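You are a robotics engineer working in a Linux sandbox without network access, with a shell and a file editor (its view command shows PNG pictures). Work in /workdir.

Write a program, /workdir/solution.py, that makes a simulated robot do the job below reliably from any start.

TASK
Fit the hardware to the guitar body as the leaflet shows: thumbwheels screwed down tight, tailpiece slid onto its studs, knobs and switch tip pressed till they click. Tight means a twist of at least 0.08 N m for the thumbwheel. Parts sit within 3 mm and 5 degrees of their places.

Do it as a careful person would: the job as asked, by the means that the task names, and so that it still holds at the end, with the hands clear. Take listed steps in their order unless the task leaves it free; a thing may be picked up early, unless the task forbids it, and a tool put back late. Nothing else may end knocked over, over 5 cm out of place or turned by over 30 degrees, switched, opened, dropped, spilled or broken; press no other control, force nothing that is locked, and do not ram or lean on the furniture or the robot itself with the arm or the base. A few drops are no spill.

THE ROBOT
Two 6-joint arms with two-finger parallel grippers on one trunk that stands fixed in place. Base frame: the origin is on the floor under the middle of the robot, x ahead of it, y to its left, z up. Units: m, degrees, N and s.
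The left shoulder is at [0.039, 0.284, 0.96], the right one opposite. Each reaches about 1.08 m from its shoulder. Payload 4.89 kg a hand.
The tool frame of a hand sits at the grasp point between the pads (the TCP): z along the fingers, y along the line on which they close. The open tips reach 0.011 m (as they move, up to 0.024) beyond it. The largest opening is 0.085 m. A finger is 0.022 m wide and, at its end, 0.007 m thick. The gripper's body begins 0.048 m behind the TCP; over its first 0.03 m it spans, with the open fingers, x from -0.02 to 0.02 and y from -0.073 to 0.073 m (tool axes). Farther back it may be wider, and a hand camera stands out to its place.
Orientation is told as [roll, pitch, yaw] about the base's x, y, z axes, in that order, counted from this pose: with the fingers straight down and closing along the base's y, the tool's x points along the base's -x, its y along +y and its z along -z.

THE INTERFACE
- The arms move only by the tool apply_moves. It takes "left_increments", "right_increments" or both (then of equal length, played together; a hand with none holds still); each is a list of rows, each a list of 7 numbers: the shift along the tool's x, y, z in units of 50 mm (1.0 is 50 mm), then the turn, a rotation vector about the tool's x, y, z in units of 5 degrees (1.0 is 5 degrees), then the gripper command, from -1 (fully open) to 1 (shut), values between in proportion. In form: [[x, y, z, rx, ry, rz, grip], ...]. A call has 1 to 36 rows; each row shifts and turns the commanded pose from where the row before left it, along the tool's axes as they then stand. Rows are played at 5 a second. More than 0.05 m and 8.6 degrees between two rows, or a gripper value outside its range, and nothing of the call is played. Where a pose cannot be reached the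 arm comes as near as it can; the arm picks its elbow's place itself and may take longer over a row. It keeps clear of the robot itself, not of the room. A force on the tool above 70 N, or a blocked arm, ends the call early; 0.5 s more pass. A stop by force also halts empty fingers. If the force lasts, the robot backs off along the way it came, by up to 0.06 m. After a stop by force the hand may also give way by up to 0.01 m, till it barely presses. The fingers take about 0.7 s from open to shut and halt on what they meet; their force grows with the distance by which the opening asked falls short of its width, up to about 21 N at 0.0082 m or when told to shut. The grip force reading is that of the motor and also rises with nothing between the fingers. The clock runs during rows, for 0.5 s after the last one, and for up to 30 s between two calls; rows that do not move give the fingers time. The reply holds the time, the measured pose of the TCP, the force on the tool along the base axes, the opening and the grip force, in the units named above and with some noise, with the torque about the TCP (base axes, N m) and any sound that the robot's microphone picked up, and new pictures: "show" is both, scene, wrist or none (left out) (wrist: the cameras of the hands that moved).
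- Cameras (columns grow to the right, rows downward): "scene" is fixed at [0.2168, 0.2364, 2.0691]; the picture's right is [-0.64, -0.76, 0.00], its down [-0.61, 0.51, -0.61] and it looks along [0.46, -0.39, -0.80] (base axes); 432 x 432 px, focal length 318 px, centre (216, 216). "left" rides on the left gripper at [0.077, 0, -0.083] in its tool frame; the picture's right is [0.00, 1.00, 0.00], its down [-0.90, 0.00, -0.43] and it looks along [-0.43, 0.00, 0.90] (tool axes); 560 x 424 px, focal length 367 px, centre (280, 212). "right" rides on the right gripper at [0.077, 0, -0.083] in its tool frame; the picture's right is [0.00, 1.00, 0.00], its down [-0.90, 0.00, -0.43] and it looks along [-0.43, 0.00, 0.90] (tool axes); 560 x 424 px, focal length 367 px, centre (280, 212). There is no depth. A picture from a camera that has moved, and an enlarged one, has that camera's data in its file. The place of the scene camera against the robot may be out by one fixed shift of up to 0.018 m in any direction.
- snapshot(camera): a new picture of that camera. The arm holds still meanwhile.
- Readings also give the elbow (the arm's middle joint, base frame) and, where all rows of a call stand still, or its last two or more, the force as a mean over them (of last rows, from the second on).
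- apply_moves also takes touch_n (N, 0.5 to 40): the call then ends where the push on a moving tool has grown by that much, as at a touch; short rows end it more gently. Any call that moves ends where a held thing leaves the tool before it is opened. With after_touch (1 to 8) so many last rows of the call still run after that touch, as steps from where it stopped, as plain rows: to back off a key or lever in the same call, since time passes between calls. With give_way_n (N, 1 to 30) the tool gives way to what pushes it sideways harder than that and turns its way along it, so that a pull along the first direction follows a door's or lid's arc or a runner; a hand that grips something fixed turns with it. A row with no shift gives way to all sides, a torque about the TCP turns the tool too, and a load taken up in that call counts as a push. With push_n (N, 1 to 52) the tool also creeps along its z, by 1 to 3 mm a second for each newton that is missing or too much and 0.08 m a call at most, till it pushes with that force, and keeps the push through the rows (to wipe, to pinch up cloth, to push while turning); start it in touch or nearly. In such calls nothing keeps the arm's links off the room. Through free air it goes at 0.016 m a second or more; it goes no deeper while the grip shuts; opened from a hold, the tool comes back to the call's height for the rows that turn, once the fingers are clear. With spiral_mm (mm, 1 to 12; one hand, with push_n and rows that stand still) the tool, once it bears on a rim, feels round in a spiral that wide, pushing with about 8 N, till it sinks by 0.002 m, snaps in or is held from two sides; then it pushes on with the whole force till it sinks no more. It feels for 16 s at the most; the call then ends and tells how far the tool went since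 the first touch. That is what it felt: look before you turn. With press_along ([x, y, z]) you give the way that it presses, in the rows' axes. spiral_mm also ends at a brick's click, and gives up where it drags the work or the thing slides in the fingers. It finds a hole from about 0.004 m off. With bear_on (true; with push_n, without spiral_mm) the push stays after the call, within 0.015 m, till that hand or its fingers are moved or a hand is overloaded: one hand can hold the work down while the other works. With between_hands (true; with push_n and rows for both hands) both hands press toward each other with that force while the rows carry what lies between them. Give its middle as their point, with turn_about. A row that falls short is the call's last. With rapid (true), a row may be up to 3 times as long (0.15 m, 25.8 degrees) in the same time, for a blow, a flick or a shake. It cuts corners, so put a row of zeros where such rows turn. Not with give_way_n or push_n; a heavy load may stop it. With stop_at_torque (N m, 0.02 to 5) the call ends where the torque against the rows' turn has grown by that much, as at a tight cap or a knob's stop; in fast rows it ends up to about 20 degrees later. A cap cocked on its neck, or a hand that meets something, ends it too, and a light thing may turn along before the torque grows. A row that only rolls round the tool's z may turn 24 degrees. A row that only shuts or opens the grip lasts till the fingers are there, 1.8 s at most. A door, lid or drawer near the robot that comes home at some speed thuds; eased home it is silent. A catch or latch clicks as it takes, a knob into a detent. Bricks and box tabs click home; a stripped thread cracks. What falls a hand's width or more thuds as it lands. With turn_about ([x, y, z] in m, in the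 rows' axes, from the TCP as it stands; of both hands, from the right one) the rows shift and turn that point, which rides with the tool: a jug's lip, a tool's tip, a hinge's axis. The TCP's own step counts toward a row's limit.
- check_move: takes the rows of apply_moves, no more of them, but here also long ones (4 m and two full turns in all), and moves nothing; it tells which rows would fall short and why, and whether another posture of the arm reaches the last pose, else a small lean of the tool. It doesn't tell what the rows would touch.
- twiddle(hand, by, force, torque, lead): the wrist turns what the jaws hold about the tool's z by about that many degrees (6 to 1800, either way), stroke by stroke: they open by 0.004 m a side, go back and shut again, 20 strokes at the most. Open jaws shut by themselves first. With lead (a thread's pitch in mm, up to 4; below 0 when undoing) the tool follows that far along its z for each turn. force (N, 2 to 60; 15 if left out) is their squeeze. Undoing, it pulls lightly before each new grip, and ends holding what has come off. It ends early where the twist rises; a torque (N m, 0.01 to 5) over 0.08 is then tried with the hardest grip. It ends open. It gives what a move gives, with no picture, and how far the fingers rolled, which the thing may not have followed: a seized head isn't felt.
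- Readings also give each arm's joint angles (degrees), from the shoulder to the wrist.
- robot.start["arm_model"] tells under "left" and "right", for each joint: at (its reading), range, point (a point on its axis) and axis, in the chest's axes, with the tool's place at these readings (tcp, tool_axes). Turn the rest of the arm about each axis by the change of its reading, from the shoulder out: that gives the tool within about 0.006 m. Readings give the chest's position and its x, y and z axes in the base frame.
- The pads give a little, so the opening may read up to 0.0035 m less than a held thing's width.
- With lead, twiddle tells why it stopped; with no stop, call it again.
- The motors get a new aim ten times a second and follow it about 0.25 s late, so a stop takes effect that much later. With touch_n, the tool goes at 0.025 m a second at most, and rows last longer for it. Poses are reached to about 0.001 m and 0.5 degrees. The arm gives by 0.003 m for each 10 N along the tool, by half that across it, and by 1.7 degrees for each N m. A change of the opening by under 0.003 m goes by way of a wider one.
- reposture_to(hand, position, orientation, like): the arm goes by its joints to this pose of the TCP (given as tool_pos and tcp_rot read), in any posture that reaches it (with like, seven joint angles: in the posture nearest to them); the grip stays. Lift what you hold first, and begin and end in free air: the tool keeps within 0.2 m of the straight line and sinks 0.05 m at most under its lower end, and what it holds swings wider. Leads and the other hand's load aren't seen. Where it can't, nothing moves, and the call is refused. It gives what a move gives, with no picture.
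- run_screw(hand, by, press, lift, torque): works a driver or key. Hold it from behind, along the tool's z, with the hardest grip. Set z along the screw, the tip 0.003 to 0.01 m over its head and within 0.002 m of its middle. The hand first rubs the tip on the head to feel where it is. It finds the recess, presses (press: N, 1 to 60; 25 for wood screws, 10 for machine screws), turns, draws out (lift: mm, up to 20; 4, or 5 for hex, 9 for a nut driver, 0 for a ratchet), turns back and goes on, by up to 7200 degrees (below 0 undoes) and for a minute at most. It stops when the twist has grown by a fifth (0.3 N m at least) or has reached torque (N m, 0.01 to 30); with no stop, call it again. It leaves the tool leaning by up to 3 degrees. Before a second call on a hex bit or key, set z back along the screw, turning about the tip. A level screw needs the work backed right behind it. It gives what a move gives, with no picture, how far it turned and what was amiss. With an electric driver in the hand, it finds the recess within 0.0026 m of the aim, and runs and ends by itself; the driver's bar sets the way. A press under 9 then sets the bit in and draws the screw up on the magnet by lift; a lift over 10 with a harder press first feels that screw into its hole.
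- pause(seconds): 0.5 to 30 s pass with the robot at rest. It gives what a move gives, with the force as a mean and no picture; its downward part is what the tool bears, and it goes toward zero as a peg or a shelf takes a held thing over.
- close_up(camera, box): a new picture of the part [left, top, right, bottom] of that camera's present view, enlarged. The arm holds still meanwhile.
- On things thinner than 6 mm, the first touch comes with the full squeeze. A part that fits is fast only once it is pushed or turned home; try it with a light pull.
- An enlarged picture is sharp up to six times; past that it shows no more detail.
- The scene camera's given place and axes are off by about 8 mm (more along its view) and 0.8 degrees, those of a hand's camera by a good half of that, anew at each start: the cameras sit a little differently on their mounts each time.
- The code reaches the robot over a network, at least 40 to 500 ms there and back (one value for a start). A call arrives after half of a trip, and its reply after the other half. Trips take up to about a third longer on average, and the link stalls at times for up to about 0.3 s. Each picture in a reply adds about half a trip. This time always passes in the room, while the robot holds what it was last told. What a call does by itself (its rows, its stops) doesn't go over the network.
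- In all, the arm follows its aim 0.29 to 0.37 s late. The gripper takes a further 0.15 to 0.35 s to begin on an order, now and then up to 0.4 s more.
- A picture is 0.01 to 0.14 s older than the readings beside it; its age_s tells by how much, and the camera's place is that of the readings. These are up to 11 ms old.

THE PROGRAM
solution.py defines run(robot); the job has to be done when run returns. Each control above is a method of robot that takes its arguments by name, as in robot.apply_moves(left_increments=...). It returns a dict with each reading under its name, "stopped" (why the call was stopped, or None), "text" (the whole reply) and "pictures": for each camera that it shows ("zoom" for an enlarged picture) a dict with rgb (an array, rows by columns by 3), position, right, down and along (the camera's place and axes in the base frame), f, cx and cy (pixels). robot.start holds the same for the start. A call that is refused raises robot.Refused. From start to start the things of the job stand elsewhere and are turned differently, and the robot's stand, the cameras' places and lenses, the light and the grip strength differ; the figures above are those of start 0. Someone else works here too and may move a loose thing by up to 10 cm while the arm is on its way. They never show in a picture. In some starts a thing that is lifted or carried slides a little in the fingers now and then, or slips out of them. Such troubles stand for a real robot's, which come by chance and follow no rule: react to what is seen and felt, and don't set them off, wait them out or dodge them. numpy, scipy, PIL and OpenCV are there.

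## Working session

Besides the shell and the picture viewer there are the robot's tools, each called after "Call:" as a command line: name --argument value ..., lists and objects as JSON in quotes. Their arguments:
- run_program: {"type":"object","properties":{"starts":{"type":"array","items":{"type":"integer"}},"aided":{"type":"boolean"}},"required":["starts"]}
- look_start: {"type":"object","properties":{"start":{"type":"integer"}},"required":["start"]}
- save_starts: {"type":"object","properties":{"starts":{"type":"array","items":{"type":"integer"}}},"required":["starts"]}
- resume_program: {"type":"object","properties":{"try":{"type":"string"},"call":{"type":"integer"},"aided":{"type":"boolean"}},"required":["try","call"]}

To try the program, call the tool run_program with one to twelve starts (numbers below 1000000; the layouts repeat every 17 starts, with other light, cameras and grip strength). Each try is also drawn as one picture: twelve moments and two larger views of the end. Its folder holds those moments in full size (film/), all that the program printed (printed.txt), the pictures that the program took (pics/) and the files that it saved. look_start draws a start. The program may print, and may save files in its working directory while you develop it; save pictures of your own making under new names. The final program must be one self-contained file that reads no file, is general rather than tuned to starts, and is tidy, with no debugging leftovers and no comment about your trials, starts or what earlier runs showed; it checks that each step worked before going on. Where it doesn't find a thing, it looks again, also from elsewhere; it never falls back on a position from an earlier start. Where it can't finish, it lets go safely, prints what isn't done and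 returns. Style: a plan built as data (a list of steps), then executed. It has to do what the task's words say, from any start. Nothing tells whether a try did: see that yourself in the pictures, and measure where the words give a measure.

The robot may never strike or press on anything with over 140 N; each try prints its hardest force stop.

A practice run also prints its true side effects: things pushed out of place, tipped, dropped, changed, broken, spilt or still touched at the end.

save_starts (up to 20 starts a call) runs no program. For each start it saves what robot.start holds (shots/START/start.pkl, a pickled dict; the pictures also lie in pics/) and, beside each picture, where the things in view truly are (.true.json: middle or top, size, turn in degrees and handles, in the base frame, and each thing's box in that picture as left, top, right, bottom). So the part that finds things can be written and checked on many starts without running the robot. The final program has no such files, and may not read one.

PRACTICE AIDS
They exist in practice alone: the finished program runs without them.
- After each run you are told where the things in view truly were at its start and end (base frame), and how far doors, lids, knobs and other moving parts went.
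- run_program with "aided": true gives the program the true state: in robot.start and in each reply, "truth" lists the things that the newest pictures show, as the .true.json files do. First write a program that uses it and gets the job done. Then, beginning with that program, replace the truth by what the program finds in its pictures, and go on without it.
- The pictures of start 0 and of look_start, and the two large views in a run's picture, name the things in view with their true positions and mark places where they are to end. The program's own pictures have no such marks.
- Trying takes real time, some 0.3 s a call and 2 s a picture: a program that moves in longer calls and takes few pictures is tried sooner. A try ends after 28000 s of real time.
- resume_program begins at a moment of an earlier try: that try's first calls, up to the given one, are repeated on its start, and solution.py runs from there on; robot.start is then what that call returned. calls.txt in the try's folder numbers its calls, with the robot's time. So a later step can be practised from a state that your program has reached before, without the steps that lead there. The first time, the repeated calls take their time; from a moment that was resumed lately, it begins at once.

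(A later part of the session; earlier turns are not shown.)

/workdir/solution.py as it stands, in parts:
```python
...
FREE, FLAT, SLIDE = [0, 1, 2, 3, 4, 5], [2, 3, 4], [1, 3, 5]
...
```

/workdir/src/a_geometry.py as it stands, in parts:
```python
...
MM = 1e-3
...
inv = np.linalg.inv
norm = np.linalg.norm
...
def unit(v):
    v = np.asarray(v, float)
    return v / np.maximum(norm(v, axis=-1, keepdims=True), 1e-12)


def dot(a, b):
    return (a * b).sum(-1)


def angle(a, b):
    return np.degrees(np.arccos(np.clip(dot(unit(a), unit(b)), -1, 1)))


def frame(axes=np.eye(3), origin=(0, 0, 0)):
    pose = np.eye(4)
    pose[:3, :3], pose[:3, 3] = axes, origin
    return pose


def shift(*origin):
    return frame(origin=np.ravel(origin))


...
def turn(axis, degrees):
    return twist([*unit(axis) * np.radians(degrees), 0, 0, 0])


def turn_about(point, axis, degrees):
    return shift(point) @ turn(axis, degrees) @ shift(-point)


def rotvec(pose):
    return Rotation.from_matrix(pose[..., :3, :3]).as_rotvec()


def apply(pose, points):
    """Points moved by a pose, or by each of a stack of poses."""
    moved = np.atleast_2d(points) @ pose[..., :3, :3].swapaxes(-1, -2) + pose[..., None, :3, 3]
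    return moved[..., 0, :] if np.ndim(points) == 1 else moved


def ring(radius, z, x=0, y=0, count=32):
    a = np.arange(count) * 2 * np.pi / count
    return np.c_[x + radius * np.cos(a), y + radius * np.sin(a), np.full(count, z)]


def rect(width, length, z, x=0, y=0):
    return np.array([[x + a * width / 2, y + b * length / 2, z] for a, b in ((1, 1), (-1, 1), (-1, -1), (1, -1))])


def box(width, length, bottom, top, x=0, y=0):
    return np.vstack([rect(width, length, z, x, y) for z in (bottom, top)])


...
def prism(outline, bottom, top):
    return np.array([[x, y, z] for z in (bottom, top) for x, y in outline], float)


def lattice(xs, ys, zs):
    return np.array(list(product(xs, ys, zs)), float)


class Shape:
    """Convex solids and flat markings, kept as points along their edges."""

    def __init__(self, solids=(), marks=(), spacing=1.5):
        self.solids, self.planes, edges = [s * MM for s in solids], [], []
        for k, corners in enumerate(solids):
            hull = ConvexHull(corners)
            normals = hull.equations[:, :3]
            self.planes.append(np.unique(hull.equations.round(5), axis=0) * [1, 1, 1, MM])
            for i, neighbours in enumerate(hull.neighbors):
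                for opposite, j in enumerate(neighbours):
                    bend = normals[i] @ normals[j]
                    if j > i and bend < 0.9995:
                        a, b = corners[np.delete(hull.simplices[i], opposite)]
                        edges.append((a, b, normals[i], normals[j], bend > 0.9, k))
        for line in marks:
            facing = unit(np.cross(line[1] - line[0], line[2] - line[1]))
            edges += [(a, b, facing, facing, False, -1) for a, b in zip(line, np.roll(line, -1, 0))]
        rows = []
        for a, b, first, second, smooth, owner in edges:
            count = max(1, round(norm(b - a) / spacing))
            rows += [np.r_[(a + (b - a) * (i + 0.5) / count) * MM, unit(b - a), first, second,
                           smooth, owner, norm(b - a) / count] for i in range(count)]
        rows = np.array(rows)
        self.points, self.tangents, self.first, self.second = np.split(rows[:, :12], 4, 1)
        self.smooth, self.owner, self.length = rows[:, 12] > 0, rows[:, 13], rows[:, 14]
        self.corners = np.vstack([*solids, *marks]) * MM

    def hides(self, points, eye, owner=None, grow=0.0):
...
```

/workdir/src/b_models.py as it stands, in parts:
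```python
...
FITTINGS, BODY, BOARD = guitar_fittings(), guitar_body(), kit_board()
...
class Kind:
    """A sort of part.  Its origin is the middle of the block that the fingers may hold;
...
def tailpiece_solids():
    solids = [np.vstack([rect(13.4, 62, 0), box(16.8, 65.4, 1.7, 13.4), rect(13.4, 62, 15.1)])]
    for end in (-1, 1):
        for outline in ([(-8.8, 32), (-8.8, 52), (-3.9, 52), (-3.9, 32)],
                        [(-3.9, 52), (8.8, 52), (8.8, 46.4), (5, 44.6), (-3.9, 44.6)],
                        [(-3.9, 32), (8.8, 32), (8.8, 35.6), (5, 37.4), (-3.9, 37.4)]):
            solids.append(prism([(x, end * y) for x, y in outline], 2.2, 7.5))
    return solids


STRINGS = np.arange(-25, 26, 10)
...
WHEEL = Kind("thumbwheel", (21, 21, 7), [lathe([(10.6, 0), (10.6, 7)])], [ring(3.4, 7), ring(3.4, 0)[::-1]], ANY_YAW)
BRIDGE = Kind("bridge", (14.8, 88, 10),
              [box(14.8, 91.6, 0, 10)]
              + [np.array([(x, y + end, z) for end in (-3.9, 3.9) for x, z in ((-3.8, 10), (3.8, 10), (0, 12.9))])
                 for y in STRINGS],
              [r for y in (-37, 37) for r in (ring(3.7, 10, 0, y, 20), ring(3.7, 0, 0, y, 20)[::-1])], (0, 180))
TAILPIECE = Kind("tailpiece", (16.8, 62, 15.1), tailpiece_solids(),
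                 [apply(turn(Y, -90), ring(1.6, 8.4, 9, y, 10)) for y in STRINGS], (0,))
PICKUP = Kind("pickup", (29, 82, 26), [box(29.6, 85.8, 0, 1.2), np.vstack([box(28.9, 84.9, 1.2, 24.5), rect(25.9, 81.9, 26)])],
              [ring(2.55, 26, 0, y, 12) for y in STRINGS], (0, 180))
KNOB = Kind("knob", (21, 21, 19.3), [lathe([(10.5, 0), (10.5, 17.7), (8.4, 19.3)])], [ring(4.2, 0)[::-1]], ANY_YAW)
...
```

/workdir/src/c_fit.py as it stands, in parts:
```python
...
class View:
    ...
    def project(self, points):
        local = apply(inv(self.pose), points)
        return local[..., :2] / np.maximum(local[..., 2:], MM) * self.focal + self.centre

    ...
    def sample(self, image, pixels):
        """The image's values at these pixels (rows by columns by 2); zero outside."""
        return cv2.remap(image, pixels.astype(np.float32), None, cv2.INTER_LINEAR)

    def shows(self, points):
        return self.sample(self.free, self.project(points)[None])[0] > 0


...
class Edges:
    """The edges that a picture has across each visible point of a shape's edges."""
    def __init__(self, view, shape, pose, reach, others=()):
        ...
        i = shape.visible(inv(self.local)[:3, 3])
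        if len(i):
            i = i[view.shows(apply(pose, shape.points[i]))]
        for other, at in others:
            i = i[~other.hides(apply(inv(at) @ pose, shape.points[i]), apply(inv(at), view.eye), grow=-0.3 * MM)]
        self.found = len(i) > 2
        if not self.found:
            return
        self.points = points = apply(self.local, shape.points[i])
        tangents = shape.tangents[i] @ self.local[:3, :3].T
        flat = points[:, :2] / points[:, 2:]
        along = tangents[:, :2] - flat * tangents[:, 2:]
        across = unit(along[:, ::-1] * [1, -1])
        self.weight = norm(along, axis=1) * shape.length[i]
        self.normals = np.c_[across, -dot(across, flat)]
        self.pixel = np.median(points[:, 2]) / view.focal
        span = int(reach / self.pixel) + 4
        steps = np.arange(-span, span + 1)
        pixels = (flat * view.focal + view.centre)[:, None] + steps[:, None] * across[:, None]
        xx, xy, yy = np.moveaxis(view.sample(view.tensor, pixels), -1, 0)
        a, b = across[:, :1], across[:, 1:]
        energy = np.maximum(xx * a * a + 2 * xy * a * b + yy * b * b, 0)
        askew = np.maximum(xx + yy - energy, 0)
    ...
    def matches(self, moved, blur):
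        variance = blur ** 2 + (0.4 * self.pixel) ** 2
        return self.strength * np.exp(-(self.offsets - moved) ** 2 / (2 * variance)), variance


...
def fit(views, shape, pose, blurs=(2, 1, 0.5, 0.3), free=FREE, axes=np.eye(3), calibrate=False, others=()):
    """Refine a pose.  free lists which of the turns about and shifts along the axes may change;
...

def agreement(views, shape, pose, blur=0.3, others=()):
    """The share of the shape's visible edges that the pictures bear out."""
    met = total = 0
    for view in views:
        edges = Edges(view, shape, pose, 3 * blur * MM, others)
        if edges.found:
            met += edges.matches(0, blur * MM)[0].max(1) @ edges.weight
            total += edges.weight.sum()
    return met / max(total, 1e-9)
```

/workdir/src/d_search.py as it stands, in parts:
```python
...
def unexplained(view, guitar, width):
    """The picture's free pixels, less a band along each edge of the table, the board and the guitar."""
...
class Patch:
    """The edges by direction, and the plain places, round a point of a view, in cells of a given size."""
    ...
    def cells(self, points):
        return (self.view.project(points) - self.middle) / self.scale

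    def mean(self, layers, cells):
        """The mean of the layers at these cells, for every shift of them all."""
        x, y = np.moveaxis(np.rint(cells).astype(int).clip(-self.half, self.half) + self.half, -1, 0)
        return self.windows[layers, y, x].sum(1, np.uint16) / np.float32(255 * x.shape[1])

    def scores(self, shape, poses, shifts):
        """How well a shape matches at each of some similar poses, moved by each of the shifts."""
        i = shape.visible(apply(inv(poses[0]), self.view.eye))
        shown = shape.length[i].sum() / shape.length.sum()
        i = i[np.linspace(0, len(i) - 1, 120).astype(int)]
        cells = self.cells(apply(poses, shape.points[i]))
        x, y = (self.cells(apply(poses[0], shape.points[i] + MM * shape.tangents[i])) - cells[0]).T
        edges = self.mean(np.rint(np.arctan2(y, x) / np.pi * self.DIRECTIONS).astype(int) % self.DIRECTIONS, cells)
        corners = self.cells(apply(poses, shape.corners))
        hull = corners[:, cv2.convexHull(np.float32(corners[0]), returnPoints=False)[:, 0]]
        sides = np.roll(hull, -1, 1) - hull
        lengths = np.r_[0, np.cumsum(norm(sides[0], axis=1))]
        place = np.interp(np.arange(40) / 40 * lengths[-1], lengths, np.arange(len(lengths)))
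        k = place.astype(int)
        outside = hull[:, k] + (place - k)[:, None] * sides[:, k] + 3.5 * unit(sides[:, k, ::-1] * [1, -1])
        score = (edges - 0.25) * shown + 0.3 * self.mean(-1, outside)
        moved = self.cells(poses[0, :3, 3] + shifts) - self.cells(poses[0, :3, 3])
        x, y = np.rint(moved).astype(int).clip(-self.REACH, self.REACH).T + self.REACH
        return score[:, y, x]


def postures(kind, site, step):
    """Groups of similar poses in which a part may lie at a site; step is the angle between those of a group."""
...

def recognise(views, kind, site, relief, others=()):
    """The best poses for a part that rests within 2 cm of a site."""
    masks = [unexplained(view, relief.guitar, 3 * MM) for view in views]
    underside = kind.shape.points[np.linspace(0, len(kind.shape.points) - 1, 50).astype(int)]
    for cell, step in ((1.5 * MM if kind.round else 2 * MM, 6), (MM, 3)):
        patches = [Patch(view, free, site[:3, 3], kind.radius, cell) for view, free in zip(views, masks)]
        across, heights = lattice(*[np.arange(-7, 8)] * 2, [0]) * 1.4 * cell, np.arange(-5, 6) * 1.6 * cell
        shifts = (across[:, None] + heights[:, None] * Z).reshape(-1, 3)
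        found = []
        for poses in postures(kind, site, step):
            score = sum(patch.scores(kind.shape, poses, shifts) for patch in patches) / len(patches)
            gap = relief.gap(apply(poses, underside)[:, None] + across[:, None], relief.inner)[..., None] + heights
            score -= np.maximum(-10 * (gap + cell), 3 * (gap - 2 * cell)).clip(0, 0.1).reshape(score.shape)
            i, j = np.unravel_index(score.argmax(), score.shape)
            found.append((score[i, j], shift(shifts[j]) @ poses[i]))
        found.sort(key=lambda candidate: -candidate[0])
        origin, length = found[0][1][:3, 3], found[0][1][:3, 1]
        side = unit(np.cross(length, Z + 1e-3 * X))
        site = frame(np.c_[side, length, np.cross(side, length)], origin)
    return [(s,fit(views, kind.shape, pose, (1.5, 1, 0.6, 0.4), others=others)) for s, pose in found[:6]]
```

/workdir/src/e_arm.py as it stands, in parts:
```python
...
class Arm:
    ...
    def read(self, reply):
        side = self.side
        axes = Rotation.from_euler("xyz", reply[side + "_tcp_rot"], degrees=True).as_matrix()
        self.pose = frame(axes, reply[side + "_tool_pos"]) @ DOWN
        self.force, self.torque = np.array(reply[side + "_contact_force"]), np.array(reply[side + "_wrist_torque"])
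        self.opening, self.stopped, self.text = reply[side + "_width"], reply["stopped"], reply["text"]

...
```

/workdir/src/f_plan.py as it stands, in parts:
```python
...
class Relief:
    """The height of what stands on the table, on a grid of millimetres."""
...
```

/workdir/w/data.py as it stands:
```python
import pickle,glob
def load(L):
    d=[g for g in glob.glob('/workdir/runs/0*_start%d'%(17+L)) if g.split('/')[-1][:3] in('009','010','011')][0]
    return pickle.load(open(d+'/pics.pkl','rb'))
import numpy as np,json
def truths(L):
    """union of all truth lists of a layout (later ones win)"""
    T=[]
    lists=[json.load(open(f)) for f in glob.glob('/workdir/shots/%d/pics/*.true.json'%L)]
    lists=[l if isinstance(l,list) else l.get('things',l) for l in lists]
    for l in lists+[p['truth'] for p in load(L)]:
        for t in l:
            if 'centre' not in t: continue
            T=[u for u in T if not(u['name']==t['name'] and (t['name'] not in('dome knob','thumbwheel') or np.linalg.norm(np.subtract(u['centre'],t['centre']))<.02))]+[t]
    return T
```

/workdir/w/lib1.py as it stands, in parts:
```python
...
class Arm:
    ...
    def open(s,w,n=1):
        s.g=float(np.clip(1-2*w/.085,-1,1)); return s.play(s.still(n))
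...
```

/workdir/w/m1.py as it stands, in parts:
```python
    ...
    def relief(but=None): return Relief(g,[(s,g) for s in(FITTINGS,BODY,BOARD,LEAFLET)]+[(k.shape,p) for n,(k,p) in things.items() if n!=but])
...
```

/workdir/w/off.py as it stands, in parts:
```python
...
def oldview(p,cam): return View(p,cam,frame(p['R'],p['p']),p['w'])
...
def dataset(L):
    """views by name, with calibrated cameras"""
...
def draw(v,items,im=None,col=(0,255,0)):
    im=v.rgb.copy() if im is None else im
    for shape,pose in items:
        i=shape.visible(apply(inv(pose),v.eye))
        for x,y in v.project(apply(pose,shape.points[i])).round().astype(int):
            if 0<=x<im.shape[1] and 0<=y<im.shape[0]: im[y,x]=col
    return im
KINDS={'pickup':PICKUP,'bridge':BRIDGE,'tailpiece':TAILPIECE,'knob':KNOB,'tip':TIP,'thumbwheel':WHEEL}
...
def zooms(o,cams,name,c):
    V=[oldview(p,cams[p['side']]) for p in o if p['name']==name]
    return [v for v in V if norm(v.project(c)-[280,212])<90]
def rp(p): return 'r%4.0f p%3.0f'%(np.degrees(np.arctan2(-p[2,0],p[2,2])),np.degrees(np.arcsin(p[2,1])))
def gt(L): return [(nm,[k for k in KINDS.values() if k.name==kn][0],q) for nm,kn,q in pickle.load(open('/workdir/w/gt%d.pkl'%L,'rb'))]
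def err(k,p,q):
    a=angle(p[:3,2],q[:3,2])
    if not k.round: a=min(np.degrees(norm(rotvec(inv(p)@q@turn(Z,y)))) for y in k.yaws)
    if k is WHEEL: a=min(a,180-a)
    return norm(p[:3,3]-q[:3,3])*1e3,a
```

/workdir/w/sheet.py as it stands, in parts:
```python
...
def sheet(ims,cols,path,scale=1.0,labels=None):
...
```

```bash
cd /workdir/w; python3 - <<'E'
s=open('/workdir/src/a_geometry.py').read()
s=s.replace("""                           smooth, owner, norm(b - a) / count] for i in range(count)]""","""                           smooth, owner, norm(b - a) / count, norm(b - a)] for i in range(count)]""")
s=s.replace("""rows[:, 13], rows[:, 14]
""","""rows[:, 13], rows[:, 14]
        self.whole = rows[:, 15]
""")
open('/workdir/src/a_geometry.py','w').write(s)
s=open('/workdir/src/c_fit.py').read()
s=s.replace("        self.points = points =","        self.index = i\n        self.points = points =")
open('/workdir/src/c_fit.py','w').write(s)
E
cat > q11.py <<'E'
from off import *
D=[]
for L in range(17):
    g,o,cams=dataset(L); oth=[(s,g) for s in(BODY,BOARD)]
    old={tuple(np.round(c,2)):C for nm,c,tt,p,C in pickle.load(open('cand%d.pkl'%L,'rb'))}
    for nm,kn,G,r in pickle.load(open('c0_%d.pkl'%L,'rb')):
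        k=KINDS[nm.split()[-1]]; W=zooms(o,cams,nm,G[:3,3])
        C=min(old.items(),key=lambda kv:norm(np.array(kv[0])-G[:3,3]))[1]
        cs=[(k,G),(k,fit(W,k.shape,G,(1,.6,.4),others=oth))]+[(k,q) for q in r]+[(kk,q) for kk in KINDS.values() for q in C.get(kk.name,[])]
        rows=[]
        for kk,q in cs:
            d,a=err(k,q,G); good=kk is k and d<3.5 and a<9; bad=kk is not k or d>5 or a>25
            if not(good or bad): continue
            f=[]
            for v in W:
                e=Edges(v,kk.shape,q,1.5*MM,oth)
                if e.found:
                    i=e.index; sight=apply(inv(q),v.eye)-kk.shape.points[i]; sil=(dot(sight,kk.shape.first[i])>0)!=(dot(sight,kk.shape.second[i])>0)
                    f.append(np.c_[e.matches(0,.3*MM)[0].max(1),e.matches(0,.5*MM)[0].max(1),e.weight,kk.shape.whole[i],sil,kk.shape.owner[i]<0].astype(np.float32))
            if f: rows.append((good,kk.name,np.vstack(f)))
        D.append((L,nm,rows))
pickle.dump(D,open('ev.pkl','wb'))
E
python3 q11.py; cat > q12.py <<'E'
import pickle,numpy as np,itertools
D=pickle.load(open('ev.pkl','rb')); res=[]
for col,ex,pen,mk,sp in itertools.product((0,1),(0,.5,.8),(.2,.3,.4),(1,2,3),(0,.15)):
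    M=[]
    for L,nm,rows in D:
        e=[((f[:,col]-pen-sp*f[:,4])*f[:,2]*(np.maximum(f[:,3],4)/4)**-ex*(1+(mk-1)*f[:,5])).sum() for g,kn,f in rows]
        a=max(x for x,r in zip(e,rows) if r[0]); b=max(x for x,r in zip(e,rows) if not r[0]); M.append(((a-b)/max(abs(a),abs(b)),L,nm))
    M.sort(); res.append((np.mean([min(m[0],.25) for m in M[:14]]),col,ex,pen,mk,sp,[(round(float(m[0]),2),m[1],m[2][:4]) for m in M[:6]]))
res.sort(reverse=True)
for r in res[:8]+[r for r in res if r[1:6]==(0,0,.3,1,0)]: print(round(r[0],3),*r[1:])
E
python3 q12.py
```

```text
0.159 1 0.5 0.2 1 0 [(-0.21, 16, 'silv'), (-0.05, 11, 'tail'), (0.08, 4, 'tail'), (0.1, 12, 'silv'), (0.14, 15, 'silv'), (0.19, 9, 'tail')]
0.151 1 0.5 0.2 1 0.15 [(-0.25, 16, 'silv'), (-0.14, 4, 'tail'), (-0.04, 11, 'tail'), (0.14, 12, 'silv'), (0.15, 15, 'silv'), (0.26, 9, 'tail')]
0.132 1 0.5 0.3 1 0 [(-0.28, 4, 'tail'), (-0.15, 16, 'silv'), (-0.01, 11, 'tail'), (0.01, 12, 'silv'), (0.02, 15, 'silv'), (0.27, 9, 'blac')]
0.126 0 0.5 0.2 1 0 [(-0.19, 16, 'silv'), (-0.19, 4, 'tail'), (0.02, 15, 'silv'), (0.04, 11, 'tail'), (0.05, 12, 'silv'), (0.09, 14, 'tail')]
0.11 1 0 0.2 1 0.15 [(-0.22, 4, 'tail'), (-0.18, 12, 'silv'), (-0.17, 16, 'silv'), (0.06, 11, 'tail'), (0.13, 7, 'silv'), (0.16, 7, 'tail')]
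0.104 1 0.8 0.2 1 0 [(-0.39, 16, 'silv'), (-0.2, 12, 'silv'), (-0.11, 11, 'tail'), (-0.01, 15, 'silv'), (0.1, 4, 'tail'), (0.16, 14, 'tail')]
0.104 1 0 0.2 2 0.15 [(-0.29, 4, 'tail'), (-0.16, 16, 'silv'), (-0.1, 12, 'silv'), (0.0, 11, 'tail'), (0.15, 7, 'tail'), (0.15, 11, 'sadd')]
0.102 1 0 0.3 2 0 [(-0.37, 4, 'tail'), (-0.1, 16, 'silv'), (-0.03, 12, 'silv'), (0.04, 11, 'tail'), (0.15, 11, 'sadd'), (0.16, 7, 'silv')]
-0.141 0 0 0.3 1 0 [(-0.63, 4, 'tail'), (-0.28, 7, 'silv'), (-0.26, 16, 'silv'), (-0.22, 4, 'crea'), (-0.17, 12, 'silv'), (-0.14, 15, 'crea')]
```

```bash
cd /workdir/w; cat > q13.py <<'E'
from off import *
I=[]
for L in range(17):
    g,o,cams=dataset(L)
    for nm,k,G in gt(L):
        W=zooms(o,cams,nm,G[:3,3])
        if k is TAILPIECE and len(W)==2 and L in(4,14,16,10,0): I.append((L,W,G))
for L,W,G in I:
    best=[]
    for z,r in product(np.arange(4,12,.5),(1.2,1.4,1.6,1.8,2)):
        S=Shape(marks=[apply(turn(Y,-90),ring(r,8.4,z-7.55,y,10)) for y in STRINGS],spacing=1); best.append((round(agreement(W,S,G),2),z,r))
    print(L,rp(G),[tuple(map(float,b)) for b in sorted(best)[::-1][:3]])
ims=[draw(v,[(TAILPIECE.shape,G)]) for L,W,G in I[1:4] for v in W]
sheet(ims,3,'v.png',1.1)
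E
python3 q13.py
```

```text
0 r  -0 p  0 [(0.5, 6.0, 1.8), (0.49, 6.0, 2.0), (0.48, 6.0, 1.6)]
4 r  88 p -2 [(0.3, 8.0, 2.0), (0.29, 8.0, 1.8), (0.29, 8.0, 1.6)]
10 r  -0 p  0 [(0.54, 6.5, 1.8), (0.54, 6.5, 1.6), (0.53, 7.0, 1.6)]
14 r  90 p -0 [(0.32, 8.0, 2.0), (0.3, 8.0, 1.8), (0.25, 8.0, 1.6)]
16 r  21 p 12 [(0.6, 6.5, 1.8), (0.55, 6.5, 2.0), (0.55, 6.5, 1.6)]
```

View /workdir/w/v.png

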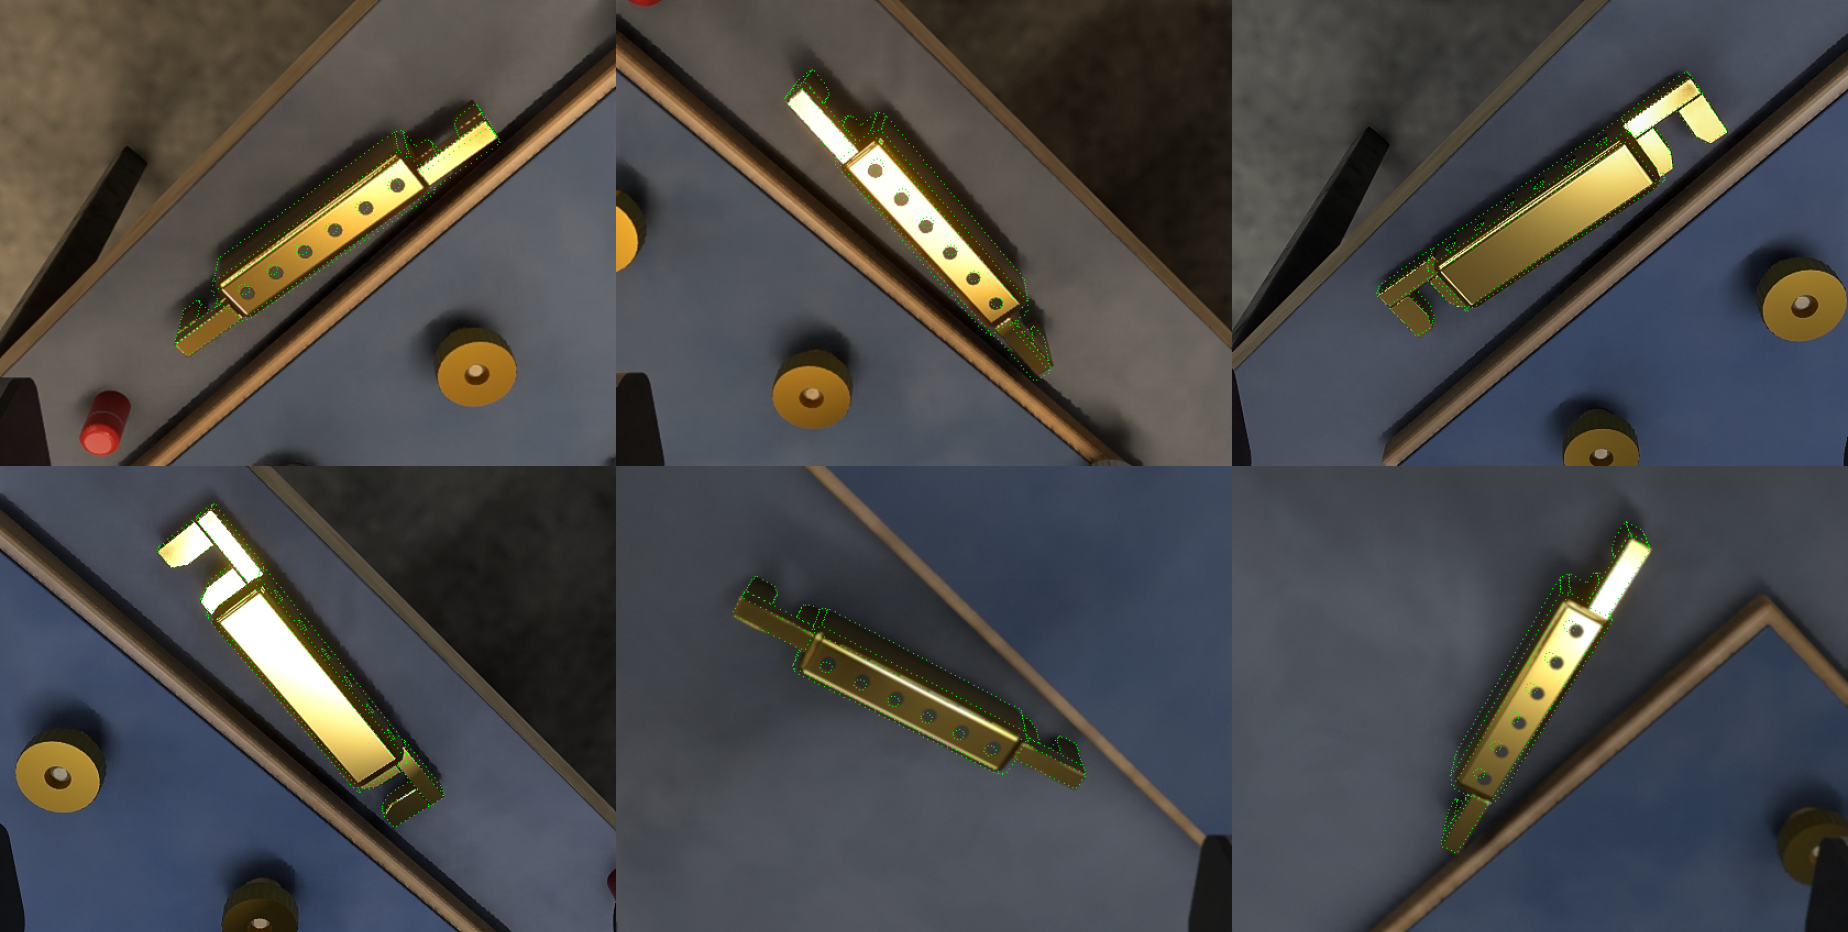

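```bash
cd /workdir/w; cat > q14.py <<'E'
from off import *
import inspect
def tail(w=17.2,cl=65.4,h=15.1,ch=1.7,cb=1.7,e0=2.2,e1=7.5,l=52,ew=8.8,back=-3.9,sl=3.6,mouth=5.4,mx=5,hz=6.5,hr=1.75,sp=10.4):
    solids=[np.vstack([rect(w-2*cb,cl-2*cb,0),box(w,cl,cb,h-ch),rect(w-2*ch,cl-2*ch,h)])]
    for end in(-1,1):
        for o in([(-ew,32),(-ew,l),(back,l),(back,32)],[(back,l),(ew,l),(ew,41+mouth),(mx,41+sl),(back,41+sl)],[(back,32),(ew,32),(ew,41-mouth),(mx,41-sl),(back,41-sl)]):
            solids.append(prism([(x,end*y) for x,y in o],e0,e1))
    return Kind('t',(18,62,15),solids,[apply(turn(Y,-90),ring(hr,w/2,hz,(y-2.5)*sp,10)) for y in range(6)],(0,)).shape
def pick(bw=29.6,bl=85.8,bh=1.2,w=28.9,l=84.9,h=26,ch=1.5,cw=1.5,r=2.55,sp=10.2,pz=0.):
    return Kind('p',(30,82,26),[box(bw,bl,0,bh),np.vstack([box(w,l,bh,h-ch),rect(w-2*cw,l-2*cw,h)])],[ring(r,h+pz,0,(y-2.5)*sp,12) for y in range(6)],(0,)).shape
def bridge(w=14.8,l=91.6,h=10,sw=3.8,sl=3.9,sh=2.9,sp=10.2,r=3.7):
    return Kind('b',(15,88,10),[box(w,l,0,h)]+[np.array([(x,(y-2.5)*sp+e,z) for e in(-sl,sl) for x,z in((-sw,h),(sw,h),(0,h+sh))]) for y in range(6)],[q for y in(-37,37) for q in(ring(r,h,0,y,20),ring(r,0,0,y,20)[::-1])],(0,)).shape
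make,K={'t':(tail,TAILPIECE),'p':(pick,PICKUP),'b':(bridge,BRIDGE)}[sys.argv[1]]
I=[]
for L in range(17):
    g,o,cams=dataset(L)
    for nm,k,G in gt(L):
        if k is K and not(K is PICKUP and (L+len(nm))%3):
            W=zooms(o,cams,nm,G[:3,3])
            if len(W)==2: I.append([W,G])
par={n:p.default for n,p in inspect.signature(make).parameters.items()}
def ev(par,blur):
    S=make(**par); s=0
    for W,G in I:
        m=t=0
        for v in W:
            e=Edges(v,S,G,3*blur*MM); w=e.weight*(np.maximum(S.whole[e.index],4)/4)**-.5; m+=e.matches(0,blur*MM)[0].max(1)@w; t+=w.sum()
        s+=m/t
    return s/len(I)
for st in(.4,.3,.2,.1):
    S=make(**par)
    for i in I: i[1]=fit(i[0],S,i[1],(1,.6,.4,.3))
    best=ev(par,max(st,.2))
    for k in par:
        for sg in(1,-1):
            moved=False
            while True:
                q=dict(par); q[k]=round(q[k]+sg*st*(.3 if k=='sp' else 1),2)
                try: s=ev(q,max(st,.2))
                except Exception: s=0
                if s<=best+2e-4: break
                best,par,moved=s,q,True
            if moved: break
    print(round(best,3),par,flush=True)
print('z of level ones',np.array([G[2,3] for W,G in I if angle(G[:3,2],Z)<4])*1e3); print('tilts',np.array([angle(G[:3,2],Z) for W,G in I]).round())
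E
time (python3 q14.py t > a.txt & (python3 q14.py p; python3 q14.py b) > b.txt; wait); cat a.txt b.txt
```

```text
0.507 {'w': 16.8, 'cl': 64.6, 'h': 14.7, 'ch': 1.7, 'cb': 1.7, 'e0': 2.2, 'e1': 7.5, 'l': 52, 'ew': 8.8, 'back': -3.9, 'sl': 3.6, 'mouth': 5.4, 'mx': 5, 'hz': 6.1, 'hr': 0.15, 'sp': 10.4}
0.469 {'w': 16.8, 'cl': 64.6, 'h': 14.7, 'ch': 1.7, 'cb': 1.7, 'e0': 2.2, 'e1': 7.5, 'l': 52, 'ew': 8.8, 'back': -3.6, 'sl': 3.6, 'mouth': 5.4, 'mx': 5, 'hz': 6.1, 'hr': 0.15, 'sp': 10.4}
0.402 {'w': 16.8, 'cl': 64.6, 'h': 14.7, 'ch': 1.9, 'cb': 1.7, 'e0': 2.2, 'e1': 7.5, 'l': 52, 'ew': 8.8, 'back': -3.6, 'sl': 3.6, 'mouth': 5.4, 'mx': 5, 'hz': 6.1, 'hr': -0.05, 'sp': 10.4}
0.404 {'w': 16.8, 'cl': 64.6, 'h': 14.7, 'ch': 1.9, 'cb': 1.8, 'e0': 2.2, 'e1': 7.4, 'l': 51.9, 'ew': 8.8, 'back': -3.6, 'sl': 3.6, 'mouth': 5.4, 'mx': 5, 'hz': 6.1, 'hr': -0.05, 'sp': 10.4}
z of level ones [748.37 761.61 761.87 762.07 747.47 748.04 761.11]
tilts [  1.  91.   3. 179.  89.   3.   4.  12.  20.   2.  18.   2.  38.  87.   1.  20.]
0.607 {'bw': 29.2, 'bl': 85.4, 'bh': 0.4, 'w': 28.9, 'l': 84.9, 'h': 26, 'ch': 1.5, 'cw': 1.5, 'r': 2.55, 'sp': 10.08, 'pz': -0.4}
0.56 {'bw': 29.2, 'bl': 85.1, 'bh': 0.1, 'w': 28.9, 'l': 84.9, 'h': 26, 'ch': 1.5, 'cw': 1.5, 'r': 2.55, 'sp': 10.08, 'pz': -0.4}
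0.489 {'bw': 29.2, 'bl': 84.9, 'bh': 0.1, 'w': 28.9, 'l': 84.9, 'h': 26, 'ch': 1.5, 'cw': 1.5, 'r': 2.55, 'sp': 10.08, 'pz': -0.4}
0.494 {'bw': 29.1, 'bl': 84.8, 'bh': 0.1, 'w': 29.0, 'l': 84.8, 'h': 26.1, 'ch': 1.6, 'cw': 1.5, 'r': 2.55, 'sp': 10.08, 'pz': -0.4}
z of level ones [768.46 752.45 768.07 765.38 769.2  753.56 751.89 768.12 752.   766.79 767.15 767.76]
tilts [ 3.  1. 32.  1. 12.  1.  0.  1.  2.  0.  2.  1.  0. 19. 17.  2. 17.]
0.565 {'w': 14.8, 'l': 91.6, 'h': 10, 'sw': 3.8, 'sl': 3.9, 'sh': 3.3, 'sp': 10.08, 'r': 3.7}
0.523 {'w': 14.8, 'l': 91.6, 'h': 10, 'sw': 3.8, 'sl': 3.9, 'sh': 3.3, 'sp': 9.99, 'r': 3.7}
0.455 {'w': 14.8, 'l': 91.6, 'h': 10, 'sw': 3.8, 'sl': 3.9, 'sh': 3.3, 'sp': 9.99, 'r': 3.7}
0.458 {'w': 14.7, 'l': 91.6, 'h': 10, 'sw': 3.8, 'sl': 3.9, 'sh': 3.2, 'sp': 10.02, 'r': 3.6}
z of level ones [759.48 759.06 759.51 758.32 758.44 759.15 758.87 758.94 758.81]
tilts [26.  2.  5.  1.  0.  0.  0.  3.  9.  2.  6. 32.  0. 19. 19. 25.  0.]
real	0m21.438s
user	0m35.510s
sys	0m1.607s
```

```bash
cd /workdir/w; python3 - <<'E'
s=open('q14.py').read()
s=s.replace("s+=m/t","s+=(m-.2*t)/300").replace("if len(W)==2: I.append([W,G])","""t=angle(G[:3,2],Z); flat=t<1 or t>80
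            if t>80:
                up=np.abs(G[2,:3]).argmax(); a=G[:3,up]*np.sign(G[2,up]); G=turn_about(G[:3,3],np.cross(a,Z),angle(a,Z))@G
            if len(W)==2: I.append([W,G,[2,3,4,5] if flat else FREE])""")
s=s.replace("for W,G in I","for W,G,_ in I").replace("fit(i[0],S,i[1],(1,.6,.4,.3))","fit(i[0],S,i[1],(1,.6,.4,.3),i[2])").replace("for st in(.4,.3,.2,.1)","for st in(.3,.3,.2,.1)")
s+="print('z of side ones',[round(G[2,3]*1e3,1) for W,G,_ in I if angle(G[:3,2],Z)>80])"
open('q14.py','w').write(s)
E
time (python3 q14.py t > a.txt & (python3 q14.py p; python3 q14.py b) > b.txt; wait); cat a.txt b.txt
```

```text
0.579 {'w': 16.9, 'cl': 62.4, 'h': 15.1, 'ch': 1.7, 'cb': 1.7, 'e0': 2.2, 'e1': 7.5, 'l': 52, 'ew': 8.8, 'back': -3.6, 'sl': 3.6, 'mouth': 5.7, 'mx': 5, 'hz': 6.2, 'hr': 2.05, 'sp': 10.04}
0.605 {'w': 16.9, 'cl': 62.4, 'h': 15.1, 'ch': 1.7, 'cb': 1.7, 'e0': 2.2, 'e1': 7.5, 'l': 52, 'ew': 8.8, 'back': -3.6, 'sl': 3.6, 'mouth': 5.7, 'mx': 5, 'hz': 6.2, 'hr': 2.05, 'sp': 10.04}
0.443 {'w': 16.7, 'cl': 62.2, 'h': 15.1, 'ch': 1.7, 'cb': 1.7, 'e0': 2.2, 'e1': 7.5, 'l': 51.8, 'ew': 8.8, 'back': -3.6, 'sl': 3.6, 'mouth': 5.7, 'mx': 5, 'hz': 6.2, 'hr': 1.85, 'sp': 10.04}
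0.451 {'w': 16.7, 'cl': 62.1, 'h': 15.0, 'ch': 1.7, 'cb': 1.8, 'e0': 2.2, 'e1': 7.5, 'l': 51.8, 'ew': 8.9, 'back': -3.6, 'sl': 3.6, 'mouth': 5.7, 'mx': 5, 'hz': 6.2, 'hr': 1.85, 'sp': 10.04}
z of level ones [748.54 761.77 762.22 762.01 747.74 747.52 761.11]
tilts [  0.  90.   0. 180.  90.   0.   0.  12.  20.   0.  18.   0.  37.  90.   0.  24.]
z of side ones [np.float64(748.8), np.float64(746.9), np.float64(748.7), np.float64(748.8)]
0.651 {'bw': 29.3, 'bl': 85.5, 'bh': 0.3, 'w': 28.9, 'l': 84.9, 'h': 25.7, 'ch': 1.2, 'cw': 1.5, 'r': 2.55, 'sp': 10.02, 'pz': 0.0}
0.664 {'bw': 29.3, 'bl': 85.2, 'bh': 0.3, 'w': 28.9, 'l': 84.9, 'h': 25.7, 'ch': 1.5, 'cw': 1.5, 'r': 2.55, 'sp': 10.02, 'pz': 0.0}
0.513 {'bw': 29.1, 'bl': 85.0, 'bh': -0.1, 'w': 28.9, 'l': 84.9, 'h': 25.5, 'ch': 1.3, 'cw': 1.7, 'r': 2.55, 'sp': 10.02, 'pz': 0.0}
0.541 {'bw': 29.0, 'bl': 84.8, 'bh': -0.1, 'w': 28.8, 'l': 84.9, 'h': 25.5, 'ch': 1.3, 'cw': 1.8, 'r': 2.65, 'sp': 10.02, 'pz': 0.0}
z of level ones [768.29 752.8  768.05 766.83 768.76 753.61 753.15 767.71 752.34 768.32 767.07 767.84]
tilts [ 0.  0. 32.  0. 13.  0.  0.  0.  0.  0.  0.  0.  0. 19. 17.  0. 17.]
z of side ones []
0.702 {'w': 14.5, 'l': 91.6, 'h': 10, 'sw': 3.8, 'sl': 3.9, 'sh': 2.9, 'sp': 10.02, 'r': 3.7}
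0.717 {'w': 14.5, 'l': 91.6, 'h': 10, 'sw': 3.8, 'sl': 3.9, 'sh': 3.2, 'sp': 10.02, 'r': 3.7}
0.568 {'w': 14.5, 'l': 91.6, 'h': 10, 'sw': 3.8, 'sl': 3.9, 'sh': 3.2, 'sp': 10.02, 'r': 3.7}
0.571 {'w': 14.6, 'l': 91.6, 'h': 10, 'sw': 3.7, 'sl': 3.9, 'sh': 3.1, 'sp': 10.02, 'r': 3.7}
z of level ones [759.41 759.58 759.02 759.57 758.23 758.38 759.17 759.5  759.24 758.8  758.71]
tilts [26.  0.  0.  0.  0.  0.  0.  0.  0.  0.  6. 31.  0. 21. 18. 29.  0.]
z of side ones []
real	0m22.637s
user	0m38.979s
sys	0m1.658s
```

```bash
cd /workdir/w; python3 - <<'E'
s=open('/workdir/src/a_geometry.py').read()
s=s.replace("        self.whole = rows[:, 15]\n","        self.salience = np.minimum(2 / np.sqrt(rows[:, 15]), 1)\n")
s=s.replace('''"""Convex solids and flat markings, kept as points along their edges."""''','''"""Convex solids and flat markings, kept as points along their edges.

    A point of a long straight edge tells less about the shape: its salience is lower."""''')
open('/workdir/src/a_geometry.py','w').write(s)
s=open('/workdir/src/b_models.py').read()
s=s.replace("rect(13.4, 62, 0), box(16.8, 65.4, 1.7, 13.4), rect(13.4, 62, 15.1)","rect(13.3, 59, 0), box(16.8, 62.4, 1.7, 13.3), rect(13.4, 59, 15)")
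s=s.replace("(-8.8, 32)","(-8.8, 31)").replace("(-3.9, 32)","(-3.6, 31)").replace("(8.8, 32)","(8.8, 31)").replace("(-3.9, ","(-3.6, ").replace("for end in (-3.6, 3.9)","for end in (-3.9, 3.9)").replace("46.4","46.7").replace("35.6","35.3")
s=s.replace('"tailpiece", (16.8, 62, 15.1)','"tailpiece", (18, 60, 15)').replace("ring(1.6, 8.4, 9, y, 10)","ring(1.85, 8.4, 6.2, y, 10)")
s=s.replace('(29, 82, 26), [box(29.6, 85.8, 0, 1.2), np.vstack([box(28.9, 84.9, 1.2, 24.5), rect(25.9, 81.9, 26)])]','(30, 82, 26), [np.vstack([box(28.9, 84.9, 0.8, 24.9), rect(25.6, 81.6, 26.3)])]').replace("ring(2.55, 26, 0","ring(2.6, 26.3, 0")
s=s.replace("box(14.8, 91.6, 0, 10)","box(14.6, 91.6, 0, 10)").replace("(0, 12.9)","(0, 13.1)")
open('/workdir/src/b_models.py','w').write(s)
s=open('/workdir/src/c_fit.py').read()
s=s.replace("        self.index = i\n","")
s=s.replace("        self.weight = norm(along, axis=1) * shape.length[i]\n","        self.weight = norm(along, axis=1) * shape.length[i] * shape.salience[i]\n")
a=s.index("def agreement")
s=s[:a]+'''def tally(views, shape, pose, others=(), blur=0.5):
    """How much of the shape's visible edges the pictures bear out, and how much is visible."""
    sums = np.zeros(2)
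    for view in views:
        edges = Edges(view, shape, pose, 3 * blur * MM, others)
        if edges.found:
            sums += edges.matches(0, blur * MM)[0].max(1) @ edges.weight, edges.weight.sum()
    return sums


def agreement(views, shape, pose, others=()):
    met, visible = tally(views, shape, pose, others)
    return met / max(visible, 1e-9)


def evidence(views, shape, pose, others=()):
    """How much more of the pictures a pose explains than chance would."""
    return tally(views, shape, pose, others) @ (1, -0.22) / len(views)
'''
open('/workdir/src/c_fit.py','w').write(s)
s=open('/workdir/src/d_search.py').read()
s=s.replace("""        shown = shape.length[i].sum() / shape.length.sum()
        i = i[np.linspace(0, len(i) - 1, 120).astype(int)]
""","""        weights = np.cumsum(shape.length[i] * shape.salience[i])
        shown = weights[-1] / (shape.length @ shape.salience)
        i = i[np.searchsorted(weights, (np.arange(100) + 0.5) / 100 * weights[-1])]
""")
a=s.index("def recognise")
s=s[:a]+'''def rough_poses(views, kind, site, relief):
    """Poses near which a part may rest within 2 cm of a site: from a coarse search, then a fine one."""
    masks = [unexplained(view, relief.guitar, 3 * MM) for view in views]
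    underside = kind.shape.points[np.linspace(0, len(kind.shape.points) - 1, 60).astype(int)]
    best = []
    for cell, step in ((1.5 * MM, 6), (MM, 3)):
        patches = [Patch(view, free, site[:3, 3], kind.radius, cell) for view, free in zip(views, masks)]
        across, heights = lattice(*[np.arange(-8, 9)] * 2, [0]) * 1.4 * cell, np.arange(-6, 7) * 1.6 * cell
        shifts = (across[:, None] + heights[:, None] * Z).reshape(-1, 3)
        found = []
        for poses in postures(kind, site, step):
            score = sum(patch.scores(kind.shape, poses, shifts) for patch in patches) / len(patches)
            gap = relief.gap(apply(poses, underside)[:, None] + across[:, None], relief.inner)[..., None] + heights
            score -= np.maximum(-8 * (gap + cell), 2 * (gap - 3 * cell)).clip(0, 0.1).reshape(score.shape)
            i, j = np.unravel_index(score.argmax(), score.shape)
            found.append((score[i, j], shift(shifts[j]) @ poses[i]))
        found = [pose for _, pose in sorted(found, key=lambda candidate: -candidate[0])]
        best += found[:4]
        length = found[0][:3, 1]
        side = unit(np.cross(length, Z + 1e-3 * X))
        site = frame(np.c_[side, length, np.cross(side, length)], found[0][:3, 3])
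    return best


def difference(kind, first, second):
    """How far apart two poses of a part are, in metres and in degrees."""
    if kind.round:
        tilt = angle(first[:3, 2], second[:3, 2])
        turned = min(tilt, 180 - tilt) if kind is WHEEL else tilt
    else:
        turned = min(np.degrees(norm(rotvec(inv(first) @ second @ turn(Z, yaw)))) for yaw in kind.yaws)
    return norm(first[:3, 3] - second[:3, 3]), turned


def look_alikes(kind):
    """The changes of pose after which a part looks much the same."""
    if kind.round:
        return [turn(axis, degrees) for axis, degrees in ((Y, 180), (Y, 90), (Y, -90), (X, 90), (X, -90))]
    rolls = [turn(Z, end) @ turn(Y, roll) for end in (0, 180)[:3 - len(kind.yaws)] for roll in (0, 90, 180, 270)]
    slips = [shift(way * sign * MM) for way in (10 * Y, 3 * X, 3 * Z) for sign in (1, -1)]
    return rolls[1:] + slips + [turn(Y, 14), turn(Y, -14)]


def best_pose(views, kind, guesses, others):
    """Fit the guesses and what looks like the best of them.  Returns the best pose,
    its evidence, and the share by which the best pose of another sort falls short of that."""
    def weigh(poses):
        fitted = [fit(views, kind.shape, pose, (2, 1.2, 0.7, 0.4), others=others) for pose in poses]
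        return [(evidence(views, kind.shape, pose, others), pose) for pose in fitted]

    found, last = weigh(guesses), None
    for _ in range(4):
        weight, pose = max(found, key=lambda candidate: candidate[0])
        if last is not None and np.all(np.less(difference(kind, pose, last), (1.5 * MM, 8))):
            break
        found, last = found + weigh(pose @ change for change in look_alikes(kind)), pose
    rival = max([w for w, other in found if difference(kind, pose, other)[1] > 40], default=0)
    return pose, weight, 1 - rival / max(weight, 1e-9)
'''
open('/workdir/src/d_search.py','w').write(s)
E
cat > q8.py <<'E'
from off import *
T=[]; A={}
for L in range(int(sys.argv[1]),17,2):
    g,o,cams=dataset(L); oth=[(s,g) for s in(BODY,BOARD)]; R=Relief(g,oth); rng=np.random.default_rng(L+int(sys.argv[2])); out=[]
    for nm,k,G in gt(L):
        c=G[:3,3]; W=zooms(o,cams,nm,c)
        if len(W)<2: continue
        d=unit(rng.normal(size=3)*[1,1,0])*(.006 if k.round else .012); p=shift(c+d)@turn(Z,np.degrees(np.arctan2(-G[0,1],G[1,1]))+rng.uniform(-10,10))
        p[2,3]=R.height[R.cells(p[:3,3])]+.011
        t=time.time(); q,e,m=best_pose(W,k,rough_poses(W,k,p,R),oth); T.append(time.time()-t)
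        d,a=err(k,q,G); A.setdefault(k.name,[]).append((agreement(W,k.shape,q,oth),e,m))
        if d>2.2 or a>5 or m<.15: print(L,nm,'d%.1f a%.0f'%(d,a),'e %.0f true %.0f margin %.2f'%(e,evidence(W,k.shape,G,oth),m),rp(G),rp(q),flush=True)
print(np.mean(T),len(T))
for k,v in A.items(): print(k,np.min(v,0),np.median(v,0))
E
time (python3 q8.py 0 0 >a.txt &  python3 q8.py 1 0 > b.txt; wait); cat a.txt b.txt
```

```text
4 tailpiece d2.6 a26 e 82 true 42 margin 0.14 r  88 p -2 r 115 p  0
10 saddle bridge d16.5 a98 e 23 true 128 margin 0.24 r  -0 p  6 r  97 p-10
16 silver pickup d3.5 a18 e 58 true 36 margin 0.11 r  87 p  2 r  69 p  3
0.855939332395792 64
pickup [ 0.54 57.85  0.11] [  0.67 111.01   0.53]
bridge [ 0.36 22.84  0.24] [  0.6  124.04   0.53]
tailpiece [ 0.47 78.78  0.14] [  0.58 121.89   0.34]
knob [ 0.65 61.95  0.36] [ 0.74 69.41  0.48]
switch tip [ 0.81 49.17  0.21] [ 0.83 51.61  0.24]
0.9416690331238967 52
switch tip [ 0.87 54.44  0.26] [ 0.87 54.44  0.26]
pickup [ 0.5  70.76  0.15] [  0.67 110.88   0.53]
bridge [  0.54 103.41   0.33] [  0.57 116.6    0.51]
tailpiece [ 0.52 97.36  0.18] [  0.56 110.72   0.34]
knob [ 0.68 53.41  0.34] [ 0.74 73.75  0.47]
real	0m58.873s
user	1m49.758s
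sys	0m1.024s
```

```bash
cd /workdir/w; cat > q15.py <<'E'
from off import *
rows={}
for L in range(17):
    g,o,cams=dataset(L); OV=[oldview(p,cams[p['side']]) for p in o if p['name']=='over']
    for nm,k,G in gt(L):
        W=zooms(o,cams,nm,G[:3,3]); W+=[v for v in OV if v.shows(apply(G,k.shape.corners)).all()][:2]
        up=np.abs(G[2,:3]).argmax(); P=lattice(*[np.linspace(-.6,.6,7)]*3)*k.half; P[:,up]=k.half[up]*np.sign(G[2,up]); P=apply(G,P)
        f=[]
        for v in W:
            c=np.median(v.sample(v.log,v.project(P)[None])[0],0); Q=apply(shift(G[:3,3]),ring(k.radius+.012,-.01)); Q=Q[v.shows(Q)]
            b=np.median(v.sample(v.log,v.project(Q)[None])[0],0); f.append([c.mean()-b.mean(),c[0]-c[2],c[0]-c[1],c.mean()])
        if f: rows.setdefault(nm,[]).append((L,np.array(f)))
for nm,r in rows.items():
    print(nm)
    for t,fn in(('rel min',lambda f:f[:,0].min()),('rel max',lambda f:f[:,0].max()),('abs min',lambda f:f[:,3].min()),('R-B med',lambda f:np.median(f[:,1])),('R-G med',lambda f:np.median(f[:,2]))):
        v=np.array([fn(f) for L,f in r])
        if 'pickup' in nm and t!='R-G med': print('  ',t,v)
        elif t[0]=='R': print('  ',t,v.min().round(2),v.max().round(2))
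E
python3 q15.py
```

```text
thumbwheel
   R-B med 0.2 1.07
   R-G med 0.0 0.21
switch tip
   R-B med 0.64 1.1
   R-G med 0.61 1.01
cream pickup
   rel min [0.53 0.48 0.59 0.67 0.57 0.49 0.8  0.64 0.66 0.58 0.58 0.74 0.57 0.64 0.62 0.47 0.59]
   rel max [0.82 0.78 0.88 0.83 0.84 0.77 0.92 0.91 1.01 0.89 0.92 0.9  0.88 0.85 0.87 0.99 0.93]
   abs min [4.59 5.03 4.73 4.84 5.01 4.74 5.14 4.8  5.06 4.8  4.98 5.1  4.92 5.02 4.96 4.73 4.76]
   R-B med [0.23 0.22 0.2  0.12 0.27 0.1  0.19 0.19 0.25 0.15 0.08 0.16 0.24 0.14 0.16 0.15 0.23]
   R-G med 0.02 0.1
black pickup
   rel min [-0.36 -0.26 -0.32 -0.74 -0.64 -0.48 -0.5  -0.55 -0.34 -0.63 -0.46 -0.53 -0.81 -0.62 -0.67 -0.95 -0.72]
   rel max [ 0.2   0.33  0.21 -0.13  0.09  0.37  0.28  0.15  0.17  0.06  0.22  0.18 -0.29  0.07  0.38 -0.04  0.19]
   abs min [3.79 4.37 3.87 3.59 3.8  3.64 3.78 3.66 4.06 3.68 3.78 3.81 3.42 3.83 3.64 3.22 3.41]
   R-B med [ 0.05  0.07  0.04 -0.24  0.13 -0.03  0.    0.01  0.1  -0.05 -0.07 -0.01 -0.28 -0.02 -0.03 -0.13  0.08]
   R-G med -0.07 0.05
silver pickup
   rel min [ 0.16  0.2  -0.38  0.12  0.56 -0.12 -0.3  -0.05  0.08  0.21  0.06  0.34  0.28  0.5  -0.27 -0.28 -0.09]
   rel max [1.39 0.92 0.94 0.94 1.05 1.12 1.15 0.97 1.01 1.05 1.03 0.94 1.45 1.02 0.42 0.67 1.42]
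   abs min [4.37 4.79 3.85 4.46 5.09 4.18 4.12 4.23 4.51 4.26 4.56 4.73 4.46 5.03 4.06 3.79 4.02]
   R-B med [ 0.06  0.05  0.17 -0.03  0.04 -0.02  0.03  0.    0.1  -0.   -0.04 -0.    0.09 -0.    0.12  0.12  0.12]
   R-G med -0.02 0.06
saddle bridge
   R-B med -0.08 0.17
   R-G med -0.02 0.09
tailpiece
   R-B med 0.78 1.05
   R-G med 0.16 0.29
dome knob
   R-B med -0.07 0.27
   R-G med -0.02 0.11
```

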